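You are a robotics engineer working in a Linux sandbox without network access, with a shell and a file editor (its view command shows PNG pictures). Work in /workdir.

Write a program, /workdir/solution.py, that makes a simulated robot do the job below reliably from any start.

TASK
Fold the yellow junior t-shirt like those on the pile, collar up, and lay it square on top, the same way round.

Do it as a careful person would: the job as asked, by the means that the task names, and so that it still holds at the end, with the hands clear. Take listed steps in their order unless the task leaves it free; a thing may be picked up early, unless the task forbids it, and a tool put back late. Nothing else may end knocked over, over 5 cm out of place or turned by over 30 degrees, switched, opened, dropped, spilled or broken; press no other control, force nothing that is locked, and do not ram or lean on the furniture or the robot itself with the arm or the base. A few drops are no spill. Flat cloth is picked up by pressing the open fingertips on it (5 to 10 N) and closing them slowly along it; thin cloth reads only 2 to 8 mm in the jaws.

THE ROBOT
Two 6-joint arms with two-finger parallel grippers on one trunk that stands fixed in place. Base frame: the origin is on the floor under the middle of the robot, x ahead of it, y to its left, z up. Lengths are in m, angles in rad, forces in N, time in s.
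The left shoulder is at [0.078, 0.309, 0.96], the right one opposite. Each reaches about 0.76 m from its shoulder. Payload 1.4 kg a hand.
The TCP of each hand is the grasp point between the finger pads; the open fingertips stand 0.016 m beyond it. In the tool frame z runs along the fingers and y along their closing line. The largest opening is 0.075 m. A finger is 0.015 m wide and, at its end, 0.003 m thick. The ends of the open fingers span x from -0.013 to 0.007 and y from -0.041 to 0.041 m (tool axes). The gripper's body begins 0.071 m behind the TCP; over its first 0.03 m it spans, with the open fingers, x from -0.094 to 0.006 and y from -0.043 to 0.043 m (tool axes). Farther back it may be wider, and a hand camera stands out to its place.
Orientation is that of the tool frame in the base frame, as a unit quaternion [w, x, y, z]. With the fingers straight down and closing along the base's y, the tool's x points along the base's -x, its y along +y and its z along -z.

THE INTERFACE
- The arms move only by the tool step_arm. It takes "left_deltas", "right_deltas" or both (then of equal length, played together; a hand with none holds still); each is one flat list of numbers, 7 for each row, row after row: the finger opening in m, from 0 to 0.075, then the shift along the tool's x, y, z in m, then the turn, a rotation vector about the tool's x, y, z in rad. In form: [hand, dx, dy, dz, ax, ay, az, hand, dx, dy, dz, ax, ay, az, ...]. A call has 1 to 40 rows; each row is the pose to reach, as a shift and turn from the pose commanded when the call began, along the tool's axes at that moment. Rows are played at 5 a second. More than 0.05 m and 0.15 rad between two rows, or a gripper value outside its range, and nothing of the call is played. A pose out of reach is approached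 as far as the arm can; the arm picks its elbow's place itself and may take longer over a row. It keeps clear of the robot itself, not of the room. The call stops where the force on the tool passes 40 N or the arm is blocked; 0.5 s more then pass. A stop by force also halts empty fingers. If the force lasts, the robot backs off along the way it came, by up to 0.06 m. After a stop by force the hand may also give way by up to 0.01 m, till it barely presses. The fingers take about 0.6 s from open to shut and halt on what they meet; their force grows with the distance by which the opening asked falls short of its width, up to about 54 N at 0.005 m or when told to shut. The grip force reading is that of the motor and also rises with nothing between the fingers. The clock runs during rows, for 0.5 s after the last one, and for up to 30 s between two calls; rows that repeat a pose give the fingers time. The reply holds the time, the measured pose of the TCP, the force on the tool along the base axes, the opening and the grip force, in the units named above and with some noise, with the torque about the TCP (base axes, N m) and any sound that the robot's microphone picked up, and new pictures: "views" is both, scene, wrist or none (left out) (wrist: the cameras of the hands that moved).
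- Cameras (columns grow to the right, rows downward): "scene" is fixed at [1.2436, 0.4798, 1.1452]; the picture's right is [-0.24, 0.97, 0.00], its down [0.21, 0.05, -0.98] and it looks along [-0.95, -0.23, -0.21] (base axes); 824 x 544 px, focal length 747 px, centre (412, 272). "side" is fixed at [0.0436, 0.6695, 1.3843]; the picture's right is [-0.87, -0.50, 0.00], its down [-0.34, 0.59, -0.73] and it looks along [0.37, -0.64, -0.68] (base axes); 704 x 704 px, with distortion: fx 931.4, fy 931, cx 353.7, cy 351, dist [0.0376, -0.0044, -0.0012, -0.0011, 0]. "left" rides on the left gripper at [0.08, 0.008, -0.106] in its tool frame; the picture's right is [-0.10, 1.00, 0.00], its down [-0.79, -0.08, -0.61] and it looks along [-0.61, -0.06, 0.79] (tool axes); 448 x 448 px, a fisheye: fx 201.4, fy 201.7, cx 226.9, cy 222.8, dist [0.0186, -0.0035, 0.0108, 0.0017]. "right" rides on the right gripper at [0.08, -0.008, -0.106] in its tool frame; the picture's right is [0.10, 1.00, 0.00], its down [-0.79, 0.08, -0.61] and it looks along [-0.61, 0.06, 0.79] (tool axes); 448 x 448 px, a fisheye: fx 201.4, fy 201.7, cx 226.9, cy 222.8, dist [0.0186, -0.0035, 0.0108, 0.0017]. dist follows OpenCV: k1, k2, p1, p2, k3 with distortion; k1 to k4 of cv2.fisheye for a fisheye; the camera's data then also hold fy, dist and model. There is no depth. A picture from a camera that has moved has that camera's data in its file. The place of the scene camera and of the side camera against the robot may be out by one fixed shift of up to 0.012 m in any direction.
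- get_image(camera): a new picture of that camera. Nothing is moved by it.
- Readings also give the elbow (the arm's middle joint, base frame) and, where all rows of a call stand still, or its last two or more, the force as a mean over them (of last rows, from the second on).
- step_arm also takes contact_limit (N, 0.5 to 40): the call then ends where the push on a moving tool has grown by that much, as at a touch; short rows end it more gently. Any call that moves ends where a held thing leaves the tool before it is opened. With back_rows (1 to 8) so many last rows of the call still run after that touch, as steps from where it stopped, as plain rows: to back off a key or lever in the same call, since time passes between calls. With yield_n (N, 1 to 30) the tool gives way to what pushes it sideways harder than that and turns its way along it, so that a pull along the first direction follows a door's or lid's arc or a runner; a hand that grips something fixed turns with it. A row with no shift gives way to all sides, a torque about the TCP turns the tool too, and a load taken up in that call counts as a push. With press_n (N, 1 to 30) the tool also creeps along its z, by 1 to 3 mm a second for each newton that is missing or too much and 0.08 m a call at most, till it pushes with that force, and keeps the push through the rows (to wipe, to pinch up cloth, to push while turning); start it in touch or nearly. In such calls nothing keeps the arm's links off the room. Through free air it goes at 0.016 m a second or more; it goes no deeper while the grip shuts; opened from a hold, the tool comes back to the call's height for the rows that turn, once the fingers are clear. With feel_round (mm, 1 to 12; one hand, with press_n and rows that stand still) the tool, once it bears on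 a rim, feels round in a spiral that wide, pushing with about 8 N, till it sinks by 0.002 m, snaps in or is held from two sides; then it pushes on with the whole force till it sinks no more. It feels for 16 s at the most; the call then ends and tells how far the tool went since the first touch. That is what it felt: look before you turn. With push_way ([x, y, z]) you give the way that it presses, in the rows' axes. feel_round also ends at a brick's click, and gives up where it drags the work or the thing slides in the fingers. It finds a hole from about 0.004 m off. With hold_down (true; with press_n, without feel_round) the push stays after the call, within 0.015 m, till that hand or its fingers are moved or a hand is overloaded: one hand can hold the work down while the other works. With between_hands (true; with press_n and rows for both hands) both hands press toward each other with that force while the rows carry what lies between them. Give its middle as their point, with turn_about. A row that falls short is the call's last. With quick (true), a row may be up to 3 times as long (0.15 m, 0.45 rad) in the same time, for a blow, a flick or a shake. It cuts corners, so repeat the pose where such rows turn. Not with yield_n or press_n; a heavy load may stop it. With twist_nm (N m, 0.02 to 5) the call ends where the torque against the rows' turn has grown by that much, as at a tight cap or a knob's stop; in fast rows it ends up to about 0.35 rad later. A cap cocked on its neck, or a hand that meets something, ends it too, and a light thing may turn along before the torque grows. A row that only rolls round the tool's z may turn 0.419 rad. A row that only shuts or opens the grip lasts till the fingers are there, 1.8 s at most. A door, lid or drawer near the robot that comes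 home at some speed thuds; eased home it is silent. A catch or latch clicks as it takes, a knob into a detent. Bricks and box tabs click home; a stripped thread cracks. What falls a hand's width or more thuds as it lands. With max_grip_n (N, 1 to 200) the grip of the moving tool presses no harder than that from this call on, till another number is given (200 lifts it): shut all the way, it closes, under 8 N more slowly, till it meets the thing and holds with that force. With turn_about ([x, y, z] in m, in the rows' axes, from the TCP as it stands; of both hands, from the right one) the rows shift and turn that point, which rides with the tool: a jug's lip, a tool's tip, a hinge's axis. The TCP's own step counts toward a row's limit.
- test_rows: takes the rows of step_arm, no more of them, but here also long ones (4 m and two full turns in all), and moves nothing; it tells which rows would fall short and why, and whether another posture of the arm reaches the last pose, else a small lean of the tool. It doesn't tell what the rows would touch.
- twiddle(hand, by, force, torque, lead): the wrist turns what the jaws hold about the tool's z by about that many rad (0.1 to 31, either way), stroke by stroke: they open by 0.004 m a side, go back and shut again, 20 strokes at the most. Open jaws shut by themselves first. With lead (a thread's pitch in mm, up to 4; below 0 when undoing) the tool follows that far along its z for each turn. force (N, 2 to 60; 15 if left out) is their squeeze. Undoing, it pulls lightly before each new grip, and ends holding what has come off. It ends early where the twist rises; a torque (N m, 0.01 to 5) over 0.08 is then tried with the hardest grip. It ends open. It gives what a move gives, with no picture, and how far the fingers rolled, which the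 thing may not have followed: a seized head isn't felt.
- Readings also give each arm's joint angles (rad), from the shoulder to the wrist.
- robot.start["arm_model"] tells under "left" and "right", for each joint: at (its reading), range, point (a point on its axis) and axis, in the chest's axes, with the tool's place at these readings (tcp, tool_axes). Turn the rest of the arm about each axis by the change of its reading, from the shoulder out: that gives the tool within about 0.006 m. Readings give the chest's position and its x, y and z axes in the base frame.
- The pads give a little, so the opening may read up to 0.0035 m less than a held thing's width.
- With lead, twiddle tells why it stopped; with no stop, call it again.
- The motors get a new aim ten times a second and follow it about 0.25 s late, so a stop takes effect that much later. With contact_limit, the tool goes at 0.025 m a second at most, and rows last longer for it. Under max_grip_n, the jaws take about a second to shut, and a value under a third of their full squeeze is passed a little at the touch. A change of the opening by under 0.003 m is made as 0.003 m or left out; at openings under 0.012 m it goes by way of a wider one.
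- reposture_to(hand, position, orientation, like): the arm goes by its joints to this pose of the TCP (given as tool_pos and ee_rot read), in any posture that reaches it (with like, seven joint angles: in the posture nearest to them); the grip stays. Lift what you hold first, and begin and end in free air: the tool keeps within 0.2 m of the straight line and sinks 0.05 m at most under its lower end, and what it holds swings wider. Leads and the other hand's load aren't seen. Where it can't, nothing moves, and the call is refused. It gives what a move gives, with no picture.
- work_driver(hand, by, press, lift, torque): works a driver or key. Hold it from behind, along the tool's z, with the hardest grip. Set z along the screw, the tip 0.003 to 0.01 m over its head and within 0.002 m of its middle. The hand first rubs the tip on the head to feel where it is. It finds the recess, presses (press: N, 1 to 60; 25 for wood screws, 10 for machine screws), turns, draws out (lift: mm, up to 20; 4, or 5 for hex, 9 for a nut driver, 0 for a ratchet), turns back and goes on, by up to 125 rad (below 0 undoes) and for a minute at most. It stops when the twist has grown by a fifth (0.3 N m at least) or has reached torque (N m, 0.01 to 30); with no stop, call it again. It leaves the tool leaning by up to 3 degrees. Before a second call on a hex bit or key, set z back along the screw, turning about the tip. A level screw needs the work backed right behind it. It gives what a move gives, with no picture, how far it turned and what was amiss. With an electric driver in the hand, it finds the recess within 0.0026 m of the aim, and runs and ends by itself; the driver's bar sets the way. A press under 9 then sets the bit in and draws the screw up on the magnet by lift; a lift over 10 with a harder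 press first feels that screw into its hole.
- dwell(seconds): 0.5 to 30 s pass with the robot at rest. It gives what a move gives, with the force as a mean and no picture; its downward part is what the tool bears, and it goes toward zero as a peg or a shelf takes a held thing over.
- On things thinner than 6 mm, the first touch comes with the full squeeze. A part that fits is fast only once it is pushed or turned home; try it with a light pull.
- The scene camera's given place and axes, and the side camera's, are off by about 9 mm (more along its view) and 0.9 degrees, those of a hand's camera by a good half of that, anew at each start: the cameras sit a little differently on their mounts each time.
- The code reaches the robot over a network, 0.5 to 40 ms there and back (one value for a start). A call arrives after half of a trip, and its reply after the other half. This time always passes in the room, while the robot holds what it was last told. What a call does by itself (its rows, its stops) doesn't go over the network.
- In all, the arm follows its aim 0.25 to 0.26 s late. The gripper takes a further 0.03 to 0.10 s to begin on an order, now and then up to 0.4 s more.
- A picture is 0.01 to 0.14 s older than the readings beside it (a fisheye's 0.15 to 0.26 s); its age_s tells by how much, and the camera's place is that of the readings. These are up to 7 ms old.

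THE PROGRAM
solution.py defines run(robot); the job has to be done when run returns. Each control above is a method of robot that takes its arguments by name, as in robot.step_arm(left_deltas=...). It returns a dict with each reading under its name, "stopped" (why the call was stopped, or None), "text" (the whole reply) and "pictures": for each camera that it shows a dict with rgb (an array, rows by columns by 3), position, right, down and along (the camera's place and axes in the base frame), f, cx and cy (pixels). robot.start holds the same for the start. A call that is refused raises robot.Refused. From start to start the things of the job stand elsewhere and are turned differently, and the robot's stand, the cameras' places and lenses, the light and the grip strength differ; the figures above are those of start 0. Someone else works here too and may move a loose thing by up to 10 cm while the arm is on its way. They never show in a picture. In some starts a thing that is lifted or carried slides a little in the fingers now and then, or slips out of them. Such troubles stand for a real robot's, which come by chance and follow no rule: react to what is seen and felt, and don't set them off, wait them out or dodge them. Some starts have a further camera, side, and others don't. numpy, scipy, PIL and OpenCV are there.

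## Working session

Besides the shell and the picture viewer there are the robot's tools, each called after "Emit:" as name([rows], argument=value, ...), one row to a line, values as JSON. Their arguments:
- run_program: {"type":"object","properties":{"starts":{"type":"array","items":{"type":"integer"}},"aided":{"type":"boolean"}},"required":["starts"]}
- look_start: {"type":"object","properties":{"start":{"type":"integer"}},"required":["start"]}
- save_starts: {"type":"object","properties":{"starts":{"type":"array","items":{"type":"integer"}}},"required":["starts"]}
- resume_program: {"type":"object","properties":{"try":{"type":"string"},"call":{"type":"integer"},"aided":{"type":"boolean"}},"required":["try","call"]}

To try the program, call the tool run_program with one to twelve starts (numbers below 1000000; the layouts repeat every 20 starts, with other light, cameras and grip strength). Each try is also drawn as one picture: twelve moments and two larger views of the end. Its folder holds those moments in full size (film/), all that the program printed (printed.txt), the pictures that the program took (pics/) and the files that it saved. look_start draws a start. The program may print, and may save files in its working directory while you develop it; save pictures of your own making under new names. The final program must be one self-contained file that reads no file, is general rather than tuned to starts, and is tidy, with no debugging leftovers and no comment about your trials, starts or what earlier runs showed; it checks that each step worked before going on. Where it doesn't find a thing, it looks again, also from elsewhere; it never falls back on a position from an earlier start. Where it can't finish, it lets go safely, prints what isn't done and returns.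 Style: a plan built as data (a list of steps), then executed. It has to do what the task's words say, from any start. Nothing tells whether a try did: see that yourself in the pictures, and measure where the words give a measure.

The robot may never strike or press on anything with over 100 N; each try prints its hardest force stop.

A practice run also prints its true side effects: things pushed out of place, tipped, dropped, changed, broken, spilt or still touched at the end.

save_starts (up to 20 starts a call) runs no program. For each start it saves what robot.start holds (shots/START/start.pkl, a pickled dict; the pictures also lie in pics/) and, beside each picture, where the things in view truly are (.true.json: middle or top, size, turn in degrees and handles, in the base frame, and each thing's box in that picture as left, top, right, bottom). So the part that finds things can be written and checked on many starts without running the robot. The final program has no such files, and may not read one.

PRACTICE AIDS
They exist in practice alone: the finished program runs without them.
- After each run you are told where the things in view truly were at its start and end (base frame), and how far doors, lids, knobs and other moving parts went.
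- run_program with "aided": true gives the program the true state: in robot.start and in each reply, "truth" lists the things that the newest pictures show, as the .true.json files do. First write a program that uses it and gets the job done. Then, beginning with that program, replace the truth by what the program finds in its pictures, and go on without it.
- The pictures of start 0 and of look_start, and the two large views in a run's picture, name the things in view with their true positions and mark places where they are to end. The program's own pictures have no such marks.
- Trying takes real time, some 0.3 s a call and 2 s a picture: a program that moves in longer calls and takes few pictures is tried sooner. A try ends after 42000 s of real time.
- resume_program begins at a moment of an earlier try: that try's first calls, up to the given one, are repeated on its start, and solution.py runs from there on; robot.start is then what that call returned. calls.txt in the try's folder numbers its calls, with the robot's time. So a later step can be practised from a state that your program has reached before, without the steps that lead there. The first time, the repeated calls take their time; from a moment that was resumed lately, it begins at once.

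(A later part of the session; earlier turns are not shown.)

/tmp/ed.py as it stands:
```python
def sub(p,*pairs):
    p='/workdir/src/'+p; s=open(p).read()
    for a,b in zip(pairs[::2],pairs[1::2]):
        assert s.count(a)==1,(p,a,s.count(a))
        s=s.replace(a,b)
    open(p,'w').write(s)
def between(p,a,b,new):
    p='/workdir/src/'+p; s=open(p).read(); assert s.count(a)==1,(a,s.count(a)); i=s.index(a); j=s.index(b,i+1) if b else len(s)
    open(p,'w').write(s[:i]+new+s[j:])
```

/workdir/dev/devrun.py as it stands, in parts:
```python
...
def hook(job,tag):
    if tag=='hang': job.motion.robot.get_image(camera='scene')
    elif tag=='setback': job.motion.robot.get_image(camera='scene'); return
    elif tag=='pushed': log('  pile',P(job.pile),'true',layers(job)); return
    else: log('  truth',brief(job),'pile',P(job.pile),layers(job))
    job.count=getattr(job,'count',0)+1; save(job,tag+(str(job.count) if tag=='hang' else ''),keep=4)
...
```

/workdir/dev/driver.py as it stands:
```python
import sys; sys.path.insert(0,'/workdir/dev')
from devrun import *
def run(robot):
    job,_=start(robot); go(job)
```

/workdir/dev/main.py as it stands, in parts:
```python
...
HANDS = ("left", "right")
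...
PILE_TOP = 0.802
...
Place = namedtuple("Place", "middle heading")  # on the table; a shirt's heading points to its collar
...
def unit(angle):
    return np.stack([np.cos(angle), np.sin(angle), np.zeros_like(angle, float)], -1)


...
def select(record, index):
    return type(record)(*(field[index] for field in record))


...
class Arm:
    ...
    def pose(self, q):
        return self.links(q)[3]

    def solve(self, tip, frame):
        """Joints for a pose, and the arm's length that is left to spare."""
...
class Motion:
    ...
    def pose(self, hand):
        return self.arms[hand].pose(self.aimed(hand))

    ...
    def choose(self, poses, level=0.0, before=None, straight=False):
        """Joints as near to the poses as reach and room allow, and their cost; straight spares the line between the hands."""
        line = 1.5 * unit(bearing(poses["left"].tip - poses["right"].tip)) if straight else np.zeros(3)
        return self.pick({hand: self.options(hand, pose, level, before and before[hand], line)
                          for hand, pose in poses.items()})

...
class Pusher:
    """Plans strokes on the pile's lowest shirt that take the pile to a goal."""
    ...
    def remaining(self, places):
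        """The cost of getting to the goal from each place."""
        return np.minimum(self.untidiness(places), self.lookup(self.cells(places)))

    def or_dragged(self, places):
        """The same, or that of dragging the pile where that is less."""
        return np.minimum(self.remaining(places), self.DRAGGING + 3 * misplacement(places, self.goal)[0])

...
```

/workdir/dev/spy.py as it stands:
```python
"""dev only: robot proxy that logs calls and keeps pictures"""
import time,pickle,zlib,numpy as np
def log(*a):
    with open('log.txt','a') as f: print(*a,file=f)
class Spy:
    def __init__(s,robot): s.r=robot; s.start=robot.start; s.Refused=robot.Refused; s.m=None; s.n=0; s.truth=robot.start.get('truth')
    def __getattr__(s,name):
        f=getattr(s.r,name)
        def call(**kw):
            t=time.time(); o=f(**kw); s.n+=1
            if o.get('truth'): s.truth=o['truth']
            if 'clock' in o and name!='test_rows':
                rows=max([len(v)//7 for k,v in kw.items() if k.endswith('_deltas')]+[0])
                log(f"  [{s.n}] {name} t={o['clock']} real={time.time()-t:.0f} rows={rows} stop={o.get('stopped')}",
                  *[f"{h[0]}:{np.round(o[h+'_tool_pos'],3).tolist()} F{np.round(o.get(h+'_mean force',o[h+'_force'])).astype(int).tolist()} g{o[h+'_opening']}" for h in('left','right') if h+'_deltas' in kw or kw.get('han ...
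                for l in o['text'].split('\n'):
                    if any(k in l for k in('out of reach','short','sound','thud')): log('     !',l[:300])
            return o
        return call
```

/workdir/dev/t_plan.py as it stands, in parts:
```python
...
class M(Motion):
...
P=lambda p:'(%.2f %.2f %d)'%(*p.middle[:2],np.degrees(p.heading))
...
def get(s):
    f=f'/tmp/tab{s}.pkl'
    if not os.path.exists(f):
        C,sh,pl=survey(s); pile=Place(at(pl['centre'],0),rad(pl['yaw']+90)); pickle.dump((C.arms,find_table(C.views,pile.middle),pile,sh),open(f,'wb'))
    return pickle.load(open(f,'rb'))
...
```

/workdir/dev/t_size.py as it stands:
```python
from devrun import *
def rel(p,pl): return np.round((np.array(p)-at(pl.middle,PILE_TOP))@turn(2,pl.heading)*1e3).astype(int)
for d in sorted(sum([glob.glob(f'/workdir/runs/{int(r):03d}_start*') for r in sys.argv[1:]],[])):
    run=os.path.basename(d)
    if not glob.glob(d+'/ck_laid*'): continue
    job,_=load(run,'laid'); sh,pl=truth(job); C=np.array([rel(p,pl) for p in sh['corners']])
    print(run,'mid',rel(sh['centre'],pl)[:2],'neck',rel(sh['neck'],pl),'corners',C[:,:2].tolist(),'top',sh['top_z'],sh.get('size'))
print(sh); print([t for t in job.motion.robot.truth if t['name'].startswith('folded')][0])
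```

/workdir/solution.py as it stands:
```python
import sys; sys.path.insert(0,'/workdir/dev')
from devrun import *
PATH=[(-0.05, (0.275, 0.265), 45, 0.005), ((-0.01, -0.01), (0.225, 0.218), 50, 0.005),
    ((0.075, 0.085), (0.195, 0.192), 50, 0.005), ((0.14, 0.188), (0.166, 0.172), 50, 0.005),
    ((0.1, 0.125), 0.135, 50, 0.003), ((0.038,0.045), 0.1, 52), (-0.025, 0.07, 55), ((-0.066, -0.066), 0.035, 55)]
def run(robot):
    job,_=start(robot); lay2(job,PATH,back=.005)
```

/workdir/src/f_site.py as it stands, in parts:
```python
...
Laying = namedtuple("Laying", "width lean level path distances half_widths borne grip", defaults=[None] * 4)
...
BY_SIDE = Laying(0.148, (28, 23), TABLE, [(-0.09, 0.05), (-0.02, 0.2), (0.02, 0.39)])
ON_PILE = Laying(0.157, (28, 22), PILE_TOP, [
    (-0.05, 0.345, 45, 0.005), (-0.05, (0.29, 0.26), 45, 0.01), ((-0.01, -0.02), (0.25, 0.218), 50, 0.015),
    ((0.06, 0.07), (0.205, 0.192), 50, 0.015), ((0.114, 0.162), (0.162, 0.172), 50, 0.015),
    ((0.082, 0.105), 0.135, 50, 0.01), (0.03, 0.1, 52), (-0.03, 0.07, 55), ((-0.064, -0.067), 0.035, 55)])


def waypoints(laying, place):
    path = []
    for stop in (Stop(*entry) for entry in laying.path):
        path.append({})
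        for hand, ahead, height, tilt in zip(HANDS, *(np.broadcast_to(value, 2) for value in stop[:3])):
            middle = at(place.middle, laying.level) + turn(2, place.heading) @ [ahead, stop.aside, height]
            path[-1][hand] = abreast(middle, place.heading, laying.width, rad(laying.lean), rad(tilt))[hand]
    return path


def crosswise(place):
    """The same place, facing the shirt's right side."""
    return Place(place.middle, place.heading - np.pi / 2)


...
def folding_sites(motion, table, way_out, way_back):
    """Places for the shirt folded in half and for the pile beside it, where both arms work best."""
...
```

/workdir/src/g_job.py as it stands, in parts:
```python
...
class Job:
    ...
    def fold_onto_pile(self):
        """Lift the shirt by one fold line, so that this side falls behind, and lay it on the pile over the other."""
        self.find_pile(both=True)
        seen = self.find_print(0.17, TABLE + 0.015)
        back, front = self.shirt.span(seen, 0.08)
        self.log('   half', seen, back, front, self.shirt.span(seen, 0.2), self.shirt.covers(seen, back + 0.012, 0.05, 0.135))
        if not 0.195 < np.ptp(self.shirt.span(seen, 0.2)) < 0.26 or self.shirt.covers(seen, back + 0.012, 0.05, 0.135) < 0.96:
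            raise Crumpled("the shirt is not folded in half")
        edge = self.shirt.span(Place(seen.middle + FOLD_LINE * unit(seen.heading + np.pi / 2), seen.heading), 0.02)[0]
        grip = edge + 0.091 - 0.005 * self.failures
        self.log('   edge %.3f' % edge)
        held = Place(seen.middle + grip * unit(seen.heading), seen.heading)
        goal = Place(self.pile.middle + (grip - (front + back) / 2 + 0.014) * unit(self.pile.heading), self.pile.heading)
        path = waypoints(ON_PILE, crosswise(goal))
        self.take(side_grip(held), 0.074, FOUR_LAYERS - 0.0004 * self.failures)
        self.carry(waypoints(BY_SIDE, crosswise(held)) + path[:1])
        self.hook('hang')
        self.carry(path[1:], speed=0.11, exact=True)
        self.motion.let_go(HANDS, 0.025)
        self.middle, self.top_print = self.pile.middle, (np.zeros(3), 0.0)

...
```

View /workdir/v/s.png

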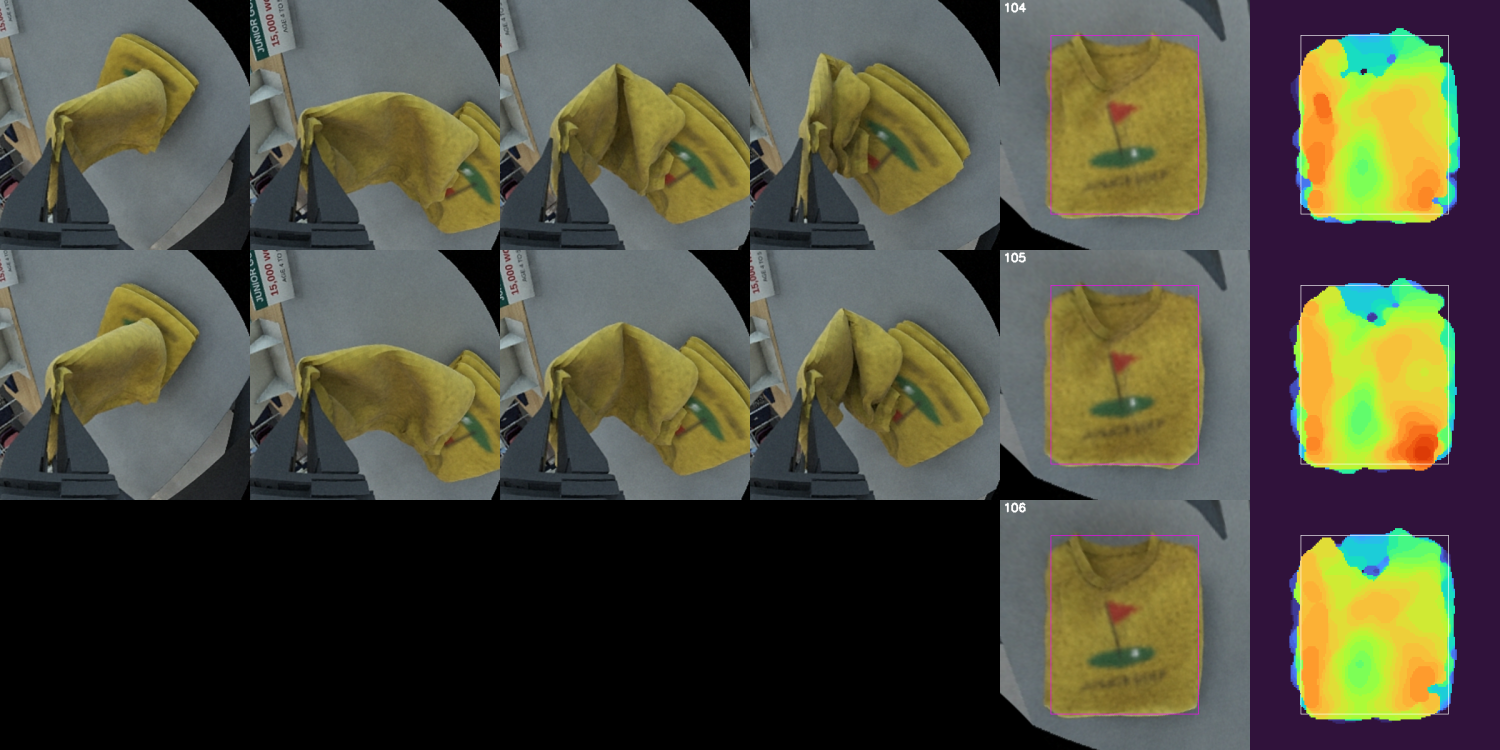

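```bash
cd /tmp; cat > e1.py <<'E'
from ed import *
between('f_site.py','ON_PILE = Laying(','\n\ndef waypoints','''ON_PILE = Laying(0.157, (28, 22), PILE_TOP, [
    (-0.05, 0.345, 45, 0.005), (-0.05, (0.275, 0.265), 45, 0.005), (-0.01, (0.225, 0.218), 50, 0.005),
    ((0.073, 0.083), (0.195, 0.192), 50, 0.005), ((0.137, 0.184), (0.166, 0.172), 50, 0.005),
    ((0.098, 0.122), 0.135, 50, 0.003), ((0.038, 0.044), 0.1, 52), (-0.025, 0.07, 55), (-0.066, 0.035, 55)])
''')
sub('g_job.py','/ 2 + 0.014) * unit','/ 2 + 0.009) * unit')
E
python3 e1.py; cd /workdir; python3 dev/build.py; cd dev; cat > t_w4.py <<'E'
from t_plan import *
for n in map(int,sys.argv[1:]):
    arms,T,pile,sh=get(n); m=M(arms)
    pu=Pusher(arms,T,pile,Pusher.LADEN); po=Pusher(arms,T,pile,Pusher.BARE,outward=True); A,B=folding_sites(m,T,po,pu)
    path=waypoints(ON_PILE,crosswise(Place(B.middle-.013*unit(B.heading),B.heading))); o=[]
    for k in (0,3,4,8):
        q,c=m.choose(path[k],straight=True); o.append('%d: %.1f '%(k,c)+' '.join('%s%.0f/%.3f'%(h[0],np.degrees(np.arcsin(arms[h].pose(q[h]).frame[:,2]@unit(B.heading-np.pi/2))),arms[h].solve(*arms[h].pose(q[h]))[1]) for h in HANDS))
    print(n,P(pile),'A',P(A),'B',P(B),'out %.1f back %.1f'%(po.or_dragged(select(B,None))[0],pu.remaining(select(B,None))[0]),' | '.join(o),flush=True)
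E
python3 t_w4.py 0 4 6 18 1 2 3 5 7 8 9 10 11 12 13 14 15 16 17 19
```

```text
0 (0.54 0.17 55) A (0.55 0.01 45) B (0.40 0.32 90) out 1.1 back 1.2 0: 0.4 l43/0.109 r53/0.013 | 3: 0.1 l43/0.194 r56/0.024 | 4: 0.3 l43/0.169 r61/0.013 | 8: 0.2 l41/0.354 r48/0.063
4 (0.69 -0.09 50) A (0.41 0.16 65) B (0.58 -0.14 100) out 2.4 back 0.9 0: 0.0 l43/0.013 r41/0.052 | 3: 0.0 l45/0.027 r45/0.068 | 4: 0.1 l53/0.019 r55/0.025 | 8: 0.0 l46/0.132 r49/0.271
6 (0.69 0.01 31) A (0.41 0.16 65) B (0.58 -0.16 100) out 2.6 back 1.3 0: 0.1 l49/0.025 r41/0.044 | 3: 0.0 l45/0.018 r45/0.060 | 4: 0.2 l54/0.022 r55/0.017 | 8: 0.0 l46/0.120 r49/0.261
18 (0.64 -0.13 71) A (0.44 0.13 65) B (0.58 -0.20 100) out 1.1 back 0.6 0: 0.2 l50/0.019 r41/0.043 | 3: 0.1 l52/0.024 r45/0.066 | 4: 0.4 l56/0.017 r52/0.013 | 8: 0.0 l46/0.088 r49/0.265
1 (0.47 -0.47 7) A (0.51 0.04 55) B (0.40 -0.28 90) out 0.8 back 1.1 0: 0.1 l48/0.015 r41/0.118 | 3: 0.0 l43/0.013 r45/0.214 | 4: 0.1 l47/0.020 r45/0.148 | 8: 0.1 l46/0.111 r48/0.412
2 (0.44 -0.32 -24) A (0.51 0.04 55) B (0.40 -0.28 80) out 0.7 back 1.0 0: 0.1 l49/0.026 r41/0.142 | 3: 0.0 l45/0.020 r45/0.242 | 4: 0.1 l53/0.014 r45/0.175 | 8: 0.2 l46/0.133 r29/0.365
3 (0.51 -0.53 -12) A (0.48 0.07 55) B (0.46 -0.26 80) out 1.2 back 1.0 0: 0.0 l43/0.015 r41/0.119 | 3: 0.0 l45/0.018 r45/0.186 | 4: 0.1 l55/0.014 r45/0.111 | 8: 0.0 l46/0.140 r46/0.398
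5 (0.47 -0.35 12) A (0.51 0.04 55) B (0.40 -0.28 80) out 0.6 back 0.8 0: 0.0 l47/0.015 r41/0.134 | 3: 0.0 l45/0.027 r45/0.232 | 4: 0.1 l53/0.020 r45/0.165 | 8: 0.2 l46/0.138 r29/0.356
7 (0.56 -0.33 -13) A (0.48 0.07 55) B (0.46 -0.26 80) out 1.0 back 0.8 0: 0.0 l43/0.017 r41/0.126 | 3: 0.0 l45/0.021 r45/0.197 | 4: 0.1 l55/0.018 r45/0.122 | 8: 0.0 l46/0.141 r46/0.409
8 (0.55 -0.47 -25) A (0.48 0.07 55) B (0.43 -0.26 70) out 1.2 back 1.1 0: 0.0 l44/0.025 r41/0.150 | 3: 0.0 l45/0.019 r45/0.247 | 4: 0.2 l57/0.019 r45/0.179 | 8: 0.1 l46/0.162 r36/0.411
9 (0.39 -0.27 13) A (0.51 0.04 55) B (0.40 -0.28 80) out 0.7 back 0.9 0: 0.0 l43/0.020 r41/0.140 | 3: 0.0 l43/0.021 r45/0.238 | 4: 0.0 l47/0.017 r45/0.171 | 8: 0.2 l46/0.145 r29/0.362
10 (0.43 -0.31 -2) A (0.51 0.04 55) B (0.40 -0.28 80) out 0.7 back 0.9 0: 0.0 l45/0.017 r41/0.136 | 3: 0.0 l43/0.030 r45/0.233 | 4: 0.0 l47/0.025 r45/0.166 | 8: 0.2 l46/0.148 r29/0.358
11 (0.54 -0.44 31) A (0.51 0.07 55) B (0.40 -0.26 90) out 1.3 back 1.1 0: 0.1 l47/0.018 r41/0.128 | 3: 0.0 l43/0.032 r45/0.231 | 4: 0.0 l45/0.024 r45/0.167 | 8: 0.0 l46/0.130 r46/0.416
12 (0.48 -0.48 4) A (0.51 0.04 55) B (0.40 -0.28 80) out 0.8 back 1.1 0: 0.0 l43/0.017 r41/0.137 | 3: 0.0 l43/0.018 r45/0.236 | 4: 0.0 l47/0.014 r45/0.169 | 8: 0.2 l46/0.142 r29/0.360
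13 (0.50 -0.15 -14) A (0.48 0.07 55) B (0.43 -0.26 70) out 0.8 back 0.8 0: 0.0 l44/0.024 r41/0.141 | 3: 0.0 l45/0.020 r45/0.232 | 4: 0.2 l52/0.013 r45/0.162 | 8: 0.1 l46/0.165 r36/0.395
14 (0.29 -0.42 13) A (0.51 0.04 55) B (0.40 -0.28 80) out 2.0 back 0.7 0: 0.0 l43/0.018 r41/0.135 | 3: 0.0 l43/0.020 r45/0.232 | 4: 0.0 l47/0.015 r45/0.165 | 8: 0.2 l46/0.143 r29/0.357
15 (0.39 -0.39 32) A (0.51 0.04 55) B (0.40 -0.28 90) out 0.6 back 0.8 0: 0.1 l48/0.022 r41/0.114 | 3: 0.0 l43/0.021 r45/0.209 | 4: 0.0 l45/0.015 r45/0.145 | 8: 0.0 l46/0.113 r49/0.408
16 (0.48 -0.34 -4) A (0.51 0.04 55) B (0.40 -0.28 80) out 0.7 back 0.9 0: 0.0 l47/0.014 r41/0.136 | 3: 0.0 l45/0.025 r45/0.238 | 4: 0.1 l53/0.018 r45/0.173 | 8: 0.2 l46/0.138 r29/0.362
17 (0.47 -0.22 14) A (0.51 0.04 55) B (0.40 -0.28 90) out 0.6 back 0.8 0: 0.1 l48/0.020 r41/0.117 | 3: 0.0 l43/0.018 r45/0.213 | 4: 0.0 l49/0.013 r45/0.148 | 8: 0.0 l46/0.112 r49/0.408
19 (0.45 -0.47 -28) A (0.51 0.04 55) B (0.40 -0.28 80) out 0.8 back 1.1 0: 0.1 l49/0.029 r41/0.133 | 3: 0.0 l45/0.022 r45/0.234 | 4: 0.1 l53/0.015 r45/0.169 | 8: 0.2 l46/0.135 r29/0.359
```

```bash
cd /workdir; cp dev/driver.py solution.py; sed -i "s/if tag=='hang': job.motion.robot.get_image(camera='scene')/if tag=='hang': job.motion.robot.get_image(camera='scene'); job.motion.robot.get_image(camera='right')/" dev/devrun.py; df -h /workdir | tail -1
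```

```text
/dev/vda        252G   26G   56G  32% /
```

Emit:
run_program(starts=[240,280,244,246,258,243,247,254,259,253,241,256], aided=true)

```text
start 240: the program ran to its end; ended at 771 s after 391 calls; force stops 0; side effects: none; picture: runs/107_start240/film.png
truly, at the start (base frame, m): yellow junior t-shirt middle [0.365, 0.343, 0.77], its own corners (two of the hem, then the upper outer ends) [[0.351, 0.309, 0.742], [0.388, 0.338, 0.742], [0.456, 0.342, 0.741], [0.277, 0.381, 0.741]], the middle of its top edge [0.379, 0.406, 0.741], 21% lying open; folded yellow t-shirt middle [0.538, 0.168, 0.792], turned -35.0 degrees; folded yellow t-shirt middle [0.534, 0.172, 0.771], turned -33.0 degrees; folded yellow t-shirt middle [0.542, 0.174, 0.75], turned -36.0 degrees
truly, at the end (base frame, m): yellow junior t-shirt middle [0.535, 0.16, 0.812], its own corners (two of the hem, then the upper outer ends) [[0.539, 0.273, 0.813], [0.572, 0.178, 0.806], [0.526, 0.167, 0.803], [0.59, 0.193, 0.81]], the middle of its top edge [0.591, 0.272, 0.803], 32% lying open; folded yellow t-shirt middle [0.536, 0.173, 0.792], turned -31.0 degrees; folded yellow t-shirt middle [0.534, 0.179, 0.771], turned -31.0 degrees; folded yellow t-shirt middle [0.533, 0.176, 0.75], turned -28.0 degrees
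The shirt lies folded on the pile.

start 280: the program ran to its end; ended at 787 s after 395 calls; force stops 0; side effects: none; picture: runs/107_start280/film.png
truly, at the start (base frame, m): yellow junior t-shirt middle [0.365, 0.343, 0.77], its own corners (two of the hem, then the upper outer ends) [[0.351, 0.309, 0.742], [0.388, 0.338, 0.742], [0.456, 0.342, 0.741], [0.277, 0.381, 0.741]], the middle of its top edge [0.379, 0.406, 0.741], 21% lying open; folded yellow t-shirt middle [0.538, 0.168, 0.792], turned -35.0 degrees; folded yellow t-shirt middle [0.534, 0.172, 0.771], turned -33.0 degrees; folded yellow t-shirt middle [0.542, 0.174, 0.75], turned -36.0 degrees
truly, at the end (base frame, m): yellow junior t-shirt middle [0.544, 0.147, 0.812], its own corners (two of the hem, then the upper outer ends) [[0.566, 0.261, 0.81], [0.613, 0.178, 0.804], [0.546, 0.163, 0.803], [0.587, 0.158, 0.809]], the middle of its top edge [0.61, 0.249, 0.803], 32% lying open; folded yellow t-shirt middle [0.545, 0.158, 0.792], turned -37.0 degrees; folded yellow t-shirt middle [0.543, 0.164, 0.771], turned -36.0 degrees; folded yellow t-shirt middle [0.54, 0.163, 0.75], turned -32.0 degrees
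Could not open the shirt out: a hand got too little cloth
The shirt lies folded on the pile.

start 244: the program ran to its end; ended at 413 s after 191 calls; force stops 0; side effects: none; picture: runs/107_start244/film.png
truly, at the start (base frame, m): yellow junior t-shirt middle [0.45, 0.074, 0.77], its own corners (two of the hem, then the upper outer ends) [[0.423, 0.049, 0.742], [0.469, 0.059, 0.742], [0.532, 0.033, 0.741], [0.387, 0.146, 0.741]], the middle of its top edge [0.49, 0.125, 0.741], 20% lying open
truly, at the end (base frame, m): yellow junior t-shirt middle [0.681, -0.091, 0.814], its own corners (two of the hem, then the upper outer ends) [[0.703, -0.019, 0.807], [0.759, -0.059, 0.804], [0.705, -0.053, 0.807], [0.731, -0.089, 0.817]], the middle of its top edge [0.756, 0.009, 0.804], 32% lying open; folded yellow t-shirt middle [0.681, -0.079, 0.792], turned -40.0 degrees; folded yellow t-shirt middle [0.68, -0.075, 0.771], turned -38.0 degrees; folded yellow t-shirt middle [0.688, -0.076, 0.75], turned -38.0 degrees
The shirt lies folded on the pile.

start 246: the program ran to its end; ended at 487 s after 230 calls; force stops 0; side effects: none; picture: runs/107_start246/film.png
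truly, at the start (base frame, m): yellow junior t-shirt middle [0.441, 0.092, 0.77], its own corners (two of the hem, then the upper outer ends) [[0.41, 0.074, 0.742], [0.457, 0.073, 0.742], [0.513, 0.035, 0.741], [0.395, 0.176, 0.741]], the middle of its top edge [0.491, 0.134, 0.741], 21% lying open
truly, at the end (base frame, m): yellow junior t-shirt middle [0.684, -0.009, 0.813], its own corners (two of the hem, then the upper outer ends) [[0.734, 0.086, 0.805], [0.743, -0.011, 0.812], [0.696, 0.011, 0.803], [0.712, 0.03, 0.812]], the middle of its top edge [0.786, 0.052, 0.805], 33% lying open; folded yellow t-shirt middle [0.684, 0.002, 0.792], turned -61.0 degrees; folded yellow t-shirt middle [0.687, -0.002, 0.771], turned -60.0 degrees; folded yellow t-shirt middle [0.694, -0.005, 0.75], turned -60.0 degrees
The shirt lies folded on the pile.

start 258: the program ran to its end; ended at 408 s after 157 calls; force stops 0; side effects: none; picture: runs/107_start258/film.png
truly, at the start (base frame, m): yellow junior t-shirt middle [0.371, 0.094, 0.77], its own corners (two of the hem, then the upper outer ends) [[0.343, 0.07, 0.742], [0.39, 0.079, 0.742], [0.452, 0.052, 0.741], [0.31, 0.168, 0.741]], the middle of its top edge [0.412, 0.145, 0.741], 21% lying open; folded yellow t-shirt middle [0.639, -0.129, 0.792], turned -19.0 degrees; folded yellow t-shirt middle [0.642, -0.133, 0.771], turned -18.0 degrees; folded yellow t-shirt middle [0.649, -0.129, 0.75], turned -21.0 degrees
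truly, at the end (base frame, m): yellow junior t-shirt middle [0.625, -0.138, 0.813], its own corners (two of the hem, then the upper outer ends) [[0.604, -0.064, 0.809], [0.673, -0.093, 0.807], [0.632, -0.099, 0.803], [0.663, -0.113, 0.813]], the middle of its top edge [0.658, -0.019, 0.804], 33% lying open; folded yellow t-shirt middle [0.625, -0.127, 0.792], turned -22.0 degrees; folded yellow t-shirt middle [0.627, -0.129, 0.771], turned -22.0 degrees; folded yellow t-shirt middle [0.633, -0.127, 0.75], turned -23.0 degrees
The shirt lies folded on the pile.

start 243: the program ran to its end; ended at 469 s after 215 calls; force stops 0; side effects: none; picture: runs/107_start243/film.png
truly, at the start (base frame, m): yellow junior t-shirt middle [0.59, -0.16, 0.77], its own corners (two of the hem, then the upper outer ends) [[0.555, -0.171, 0.742], [0.601, -0.181, 0.742], [0.648, -0.231, 0.741], [0.563, -0.068, 0.741]], the middle of its top edge [0.648, -0.13, 0.741], 21% lying open; folded yellow t-shirt middle [0.514, -0.533, 0.792], turned -102.0 degrees; folded yellow t-shirt middle [0.512, -0.54, 0.771], turned -101.0 degrees; folded yellow t-shirt middle [0.517, -0.545, 0.75], turned -103.0 degrees
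truly, at the end (base frame, m): yellow junior t-shirt middle [0.512, -0.526, 0.813], its own corners (two of the hem, then the upper outer ends) [[0.608, -0.517, 0.804], [0.582, -0.552, 0.803], [0.545, -0.514, 0.803], [0.52, -0.576, 0.813]], the middle of its top edge [0.63, -0.539, 0.804], 29% lying open; folded yellow t-shirt middle [0.521, -0.523, 0.792], turned -101.0 degrees; folded yellow t-shirt middle [0.519, -0.53, 0.771], turned -100.0 degrees; folded yellow t-shirt middle [0.523, -0.535, 0.75], turned -100.0 degrees
The shirt lies folded on the pile.

start 247: the program ran to its end; ended at 433 s after 204 calls; force stops 0; side effects: none; picture: runs/107_start247/film.png
truly, at the start (base frame, m): yellow junior t-shirt middle [0.558, 0.028, 0.77], its own corners (two of the hem, then the upper outer ends) [[0.527, 0.009, 0.742], [0.574, 0.01, 0.742], [0.632, -0.026, 0.741], [0.509, 0.11, 0.741]], the middle of its top edge [0.606, 0.072, 0.741], 20% lying open; folded yellow t-shirt middle [0.557, -0.33, 0.792], turned -103.0 degrees; folded yellow t-shirt middle [0.555, -0.336, 0.771], turned -102.0 degrees
truly, at the end (base frame, m): yellow junior t-shirt middle [0.541, -0.332, 0.813], its own corners (two of the hem, then the upper outer ends) [[0.63, -0.312, 0.806], [0.603, -0.378, 0.812], [0.571, -0.321, 0.803], [0.573, -0.373, 0.815]], the middle of its top edge [0.663, -0.354, 0.804], 32% lying open; folded yellow t-shirt middle [0.55, -0.328, 0.792], turned -105.0 degrees; folded yellow t-shirt middle [0.549, -0.333, 0.771], turned -104.0 degrees; folded yellow t-shirt middle [0.55, -0.335, 0.75], turned -103.0 degrees
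The shirt lies folded on the pile.

start 254: the program ran to its end; ended at 602 s after 285 calls; force stops 0; side effects: none; picture: runs/107_start254/film.png
truly, at the start (base frame, m): yellow junior t-shirt middle [0.286, -0.206, 0.77], its own corners (two of the hem, then the upper outer ends) [[0.251, -0.215, 0.742], [0.297, -0.229, 0.742], [0.34, -0.281, 0.741], [0.265, -0.113, 0.741]], the middle of its top edge [0.346, -0.18, 0.741], 21% lying open; folded yellow t-shirt middle [0.291, -0.421, 0.792], turned -77.0 degrees; folded yellow t-shirt middle [0.29, -0.417, 0.771], turned -76.0 degrees; folded yellow t-shirt middle [0.298, -0.42, 0.75], turned -79.0 degrees
truly, at the end (base frame, m): yellow junior t-shirt middle [0.298, -0.423, 0.813], its own corners (two of the hem, then the upper outer ends) [[0.368, -0.369, 0.805], [0.381, -0.437, 0.804], [0.332, -0.401, 0.803], [0.349, -0.451, 0.813]], the middle of its top edge [0.412, -0.392, 0.804], 31% lying open; folded yellow t-shirt middle [0.303, -0.42, 0.792], turned -80.0 degrees; folded yellow t-shirt middle [0.305, -0.414, 0.771], turned -79.0 degrees; folded yellow t-shirt middle [0.306, -0.414, 0.75], turned -78.0 degrees
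The shirt lies folded on the pile.

start 259: the program ran to its end; ended at 447 s after 191 calls; force stops 0; side effects: none; picture: runs/107_start259/film.png
truly, at the start (base frame, m): yellow junior t-shirt middle [0.517, -0.099, 0.77], its own corners (two of the hem, then the upper outer ends) [[0.482, -0.091, 0.742], [0.516, -0.123, 0.742], [0.53, -0.19, 0.741], [0.541, -0.007, 0.741]], the middle of its top edge [0.582, -0.103, 0.741], 21% lying open; folded yellow t-shirt middle [0.451, -0.468, 0.792], turned -118.0 degrees; folded yellow t-shirt middle [0.447, -0.463, 0.771], turned -116.0 degrees; folded yellow t-shirt middle [0.45, -0.472, 0.75], turned -119.0 degrees
truly, at the end (base frame, m): yellow junior t-shirt middle [0.441, -0.469, 0.813], its own corners (two of the hem, then the upper outer ends) [[0.531, -0.481, 0.804], [0.495, -0.553, 0.804], [0.459, -0.463, 0.803], [0.484, -0.508, 0.807]], the middle of its top edge [0.549, -0.519, 0.804], 32% lying open; folded yellow t-shirt middle [0.445, -0.47, 0.792], turned -118.0 degrees; folded yellow t-shirt middle [0.443, -0.466, 0.771], turned -117.0 degrees; folded yellow t-shirt middle [0.443, -0.469, 0.75], turned -117.0 degrees
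The shirt lies folded on the pile.

start 253: the program ran to its end; ended at 454 s after 200 calls; force stops 0; side effects: none; picture: runs/107_start253/film.png
truly, at the start (base frame, m): yellow junior t-shirt middle [0.534, 0.145, 0.77], its own corners (two of the hem, then the upper outer ends) [[0.498, 0.152, 0.742], [0.533, 0.12, 0.742], [0.55, 0.055, 0.741], [0.555, 0.238, 0.741]], the middle of its top edge [0.599, 0.142, 0.741], 20% lying open; folded yellow t-shirt middle [0.504, -0.154, 0.792], turned -104.0 degrees; folded yellow t-shirt middle [0.502, -0.159, 0.771], turned -103.0 degrees; folded yellow t-shirt middle [0.507, -0.164, 0.75], turned -105.0 degrees
truly, at the end (base frame, m): yellow junior t-shirt middle [0.495, -0.151, 0.813], its own corners (two of the hem, then the upper outer ends) [[0.593, -0.135, 0.804], [0.562, -0.199, 0.804], [0.532, -0.141, 0.803], [0.512, -0.2, 0.812]], the middle of its top edge [0.614, -0.172, 0.804], 30% lying open; folded yellow t-shirt middle [0.51, -0.149, 0.792], turned -104.0 degrees; folded yellow t-shirt middle [0.509, -0.154, 0.771], turned -104.0 degrees; folded yellow t-shirt middle [0.512, -0.158, 0.75], turned -104.0 degrees
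The shirt lies folded on the pile.

start 241: the program ran to its end; ended at 468 s after 210 calls; force stops 0; side effects: none; picture: runs/107_start241/film.png
truly, at the start (base frame, m): yellow junior t-shirt middle [0.387, -0.19, 0.77], its own corners (two of the hem, then the upper outer ends) [[0.351, -0.183, 0.742], [0.386, -0.215, 0.742], [0.403, -0.28, 0.741], [0.408, -0.097, 0.741]], the middle of its top edge [0.452, -0.192, 0.741], 21% lying open; folded yellow t-shirt middle [0.47, -0.466, 0.792], turned -83.0 degrees; folded yellow t-shirt middle [0.471, -0.461, 0.771], turned -82.0 degrees; folded yellow t-shirt middle [0.478, -0.468, 0.75], turned -85.0 degrees
truly, at the end (base frame, m): yellow junior t-shirt middle [0.459, -0.465, 0.813], its own corners (two of the hem, then the upper outer ends) [[0.542, -0.42, 0.806], [0.535, -0.496, 0.813], [0.487, -0.446, 0.803], [0.5, -0.497, 0.812]], the middle of its top edge [0.581, -0.456, 0.802], 32% lying open; folded yellow t-shirt middle [0.463, -0.462, 0.792], turned -88.0 degrees; folded yellow t-shirt middle [0.465, -0.46, 0.771], turned -87.0 degrees; folded yellow t-shirt middle [0.467, -0.464, 0.75], turned -87.0 degrees; junior price sign middle [0.85, -0.62, 0.805], turned -90.0 degrees
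The shirt lies folded on the pile.

start 256: the program ran to its end; ended at 379 s after 167 calls; force stops 0; side effects: none; picture: runs/107_start256/film.png
truly, at the start (base frame, m): yellow junior t-shirt middle [0.409, -0.032, 0.77], its own corners (two of the hem, then the upper outer ends) [[0.375, -0.045, 0.742], [0.421, -0.053, 0.742], [0.47, -0.1, 0.741], [0.378, 0.058, 0.741]], the middle of its top edge [0.466, 0.0, 0.741], 21% lying open; folded yellow t-shirt middle [0.485, -0.338, 0.792], turned -94.0 degrees; folded yellow t-shirt middle [0.484, -0.34, 0.771], turned -92.0 degrees; folded yellow t-shirt middle [0.49, -0.347, 0.75], turned -95.0 degrees
truly, at the end (base frame, m): yellow junior t-shirt middle [0.478, -0.347, 0.814], its own corners (two of the hem, then the upper outer ends) [[0.575, -0.313, 0.804], [0.557, -0.389, 0.804], [0.521, -0.331, 0.803], [0.498, -0.389, 0.811]], the middle of its top edge [0.595, -0.339, 0.801], 30% lying open; folded yellow t-shirt middle [0.477, -0.346, 0.792], turned -96.0 degrees; folded yellow t-shirt middle [0.476, -0.349, 0.771], turned -95.0 degrees; folded yellow t-shirt middle [0.481, -0.35, 0.75], turned -93.0 degrees; junior price sign middle [0.85, -0.47, 0.805], turned -90.0 degrees
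The shirt lies folded on the pile.
```

```bash
cd /workdir; cp dev/final.py dev/final_107.py; cp -r src dev/src_107; cp dev/final_107.py solution.py; cd dev; python3 t_size.py 107 | head -12 | cut -c1-150; rm -f ../v/s.png; python3 laid.py l 360 107 > /dev/null
```

```text
107_start240 mid [-11  -5] neck [112   4   1] corners [[106, 101], [-103, 86], [-107, -118], [90, -92]] top 0.83 None
107_start241 mid [-4 -3] neck [119   2   1] corners [[104, -100], [109, 99], [-102, 99], [-111, -94]] top 0.832 None
107_start243 mid [-8 -4] neck [110   5   2] corners [[102, 91], [-99, 95], [-107, -97], [95, -92]] top 0.83 None
107_start244 mid [-10  -8] neck [115  -3   2] corners [[106, 93], [-112, 90], [-110, -93], [95, -108]] top 0.84 None
107_start246 mid [-6 -9] neck [113  -5   4] corners [[104, 94], [-97, 89], [-112, -117], [101, -111]] top 0.842 None
107_start247 mid [-8 -6] neck [115   4   2] corners [[104, 101], [-104, 94], [-109, -102], [109, -93]] top 0.834 None
107_start253 mid [-13  -5] neck [107   1   2] corners [[97, 95], [-114, 90], [-117, -92], [83, -102]] top 0.831 None
107_start254 mid [-6 -2] neck [112   8   2] corners [[99, 106], [-116, 79], [-107, -79], [102, -101]] top 0.831 None
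107_start256 mid [ 1 -2] neck [115  18   0] corners [[107, 101], [-104, 88], [-98, -94], [109, -97]] top 0.838 None
107_start258 mid [-9 -5] neck [112  11   2] corners [[100, 105], [-111, 87], [-114, -105], [102, -105]] top 0.834 None
107_start259 mid [-5 -2] neck [114   4   2] corners [[101, 110], [-104, 87], [-100, -111], [96, -103]] top 0.839 None
107_start280 mid [-8 -5] neck [112   5   1] corners [[95, 100], [-97, 101], [-116, -109], [81, -109]] top 0.829 None
```

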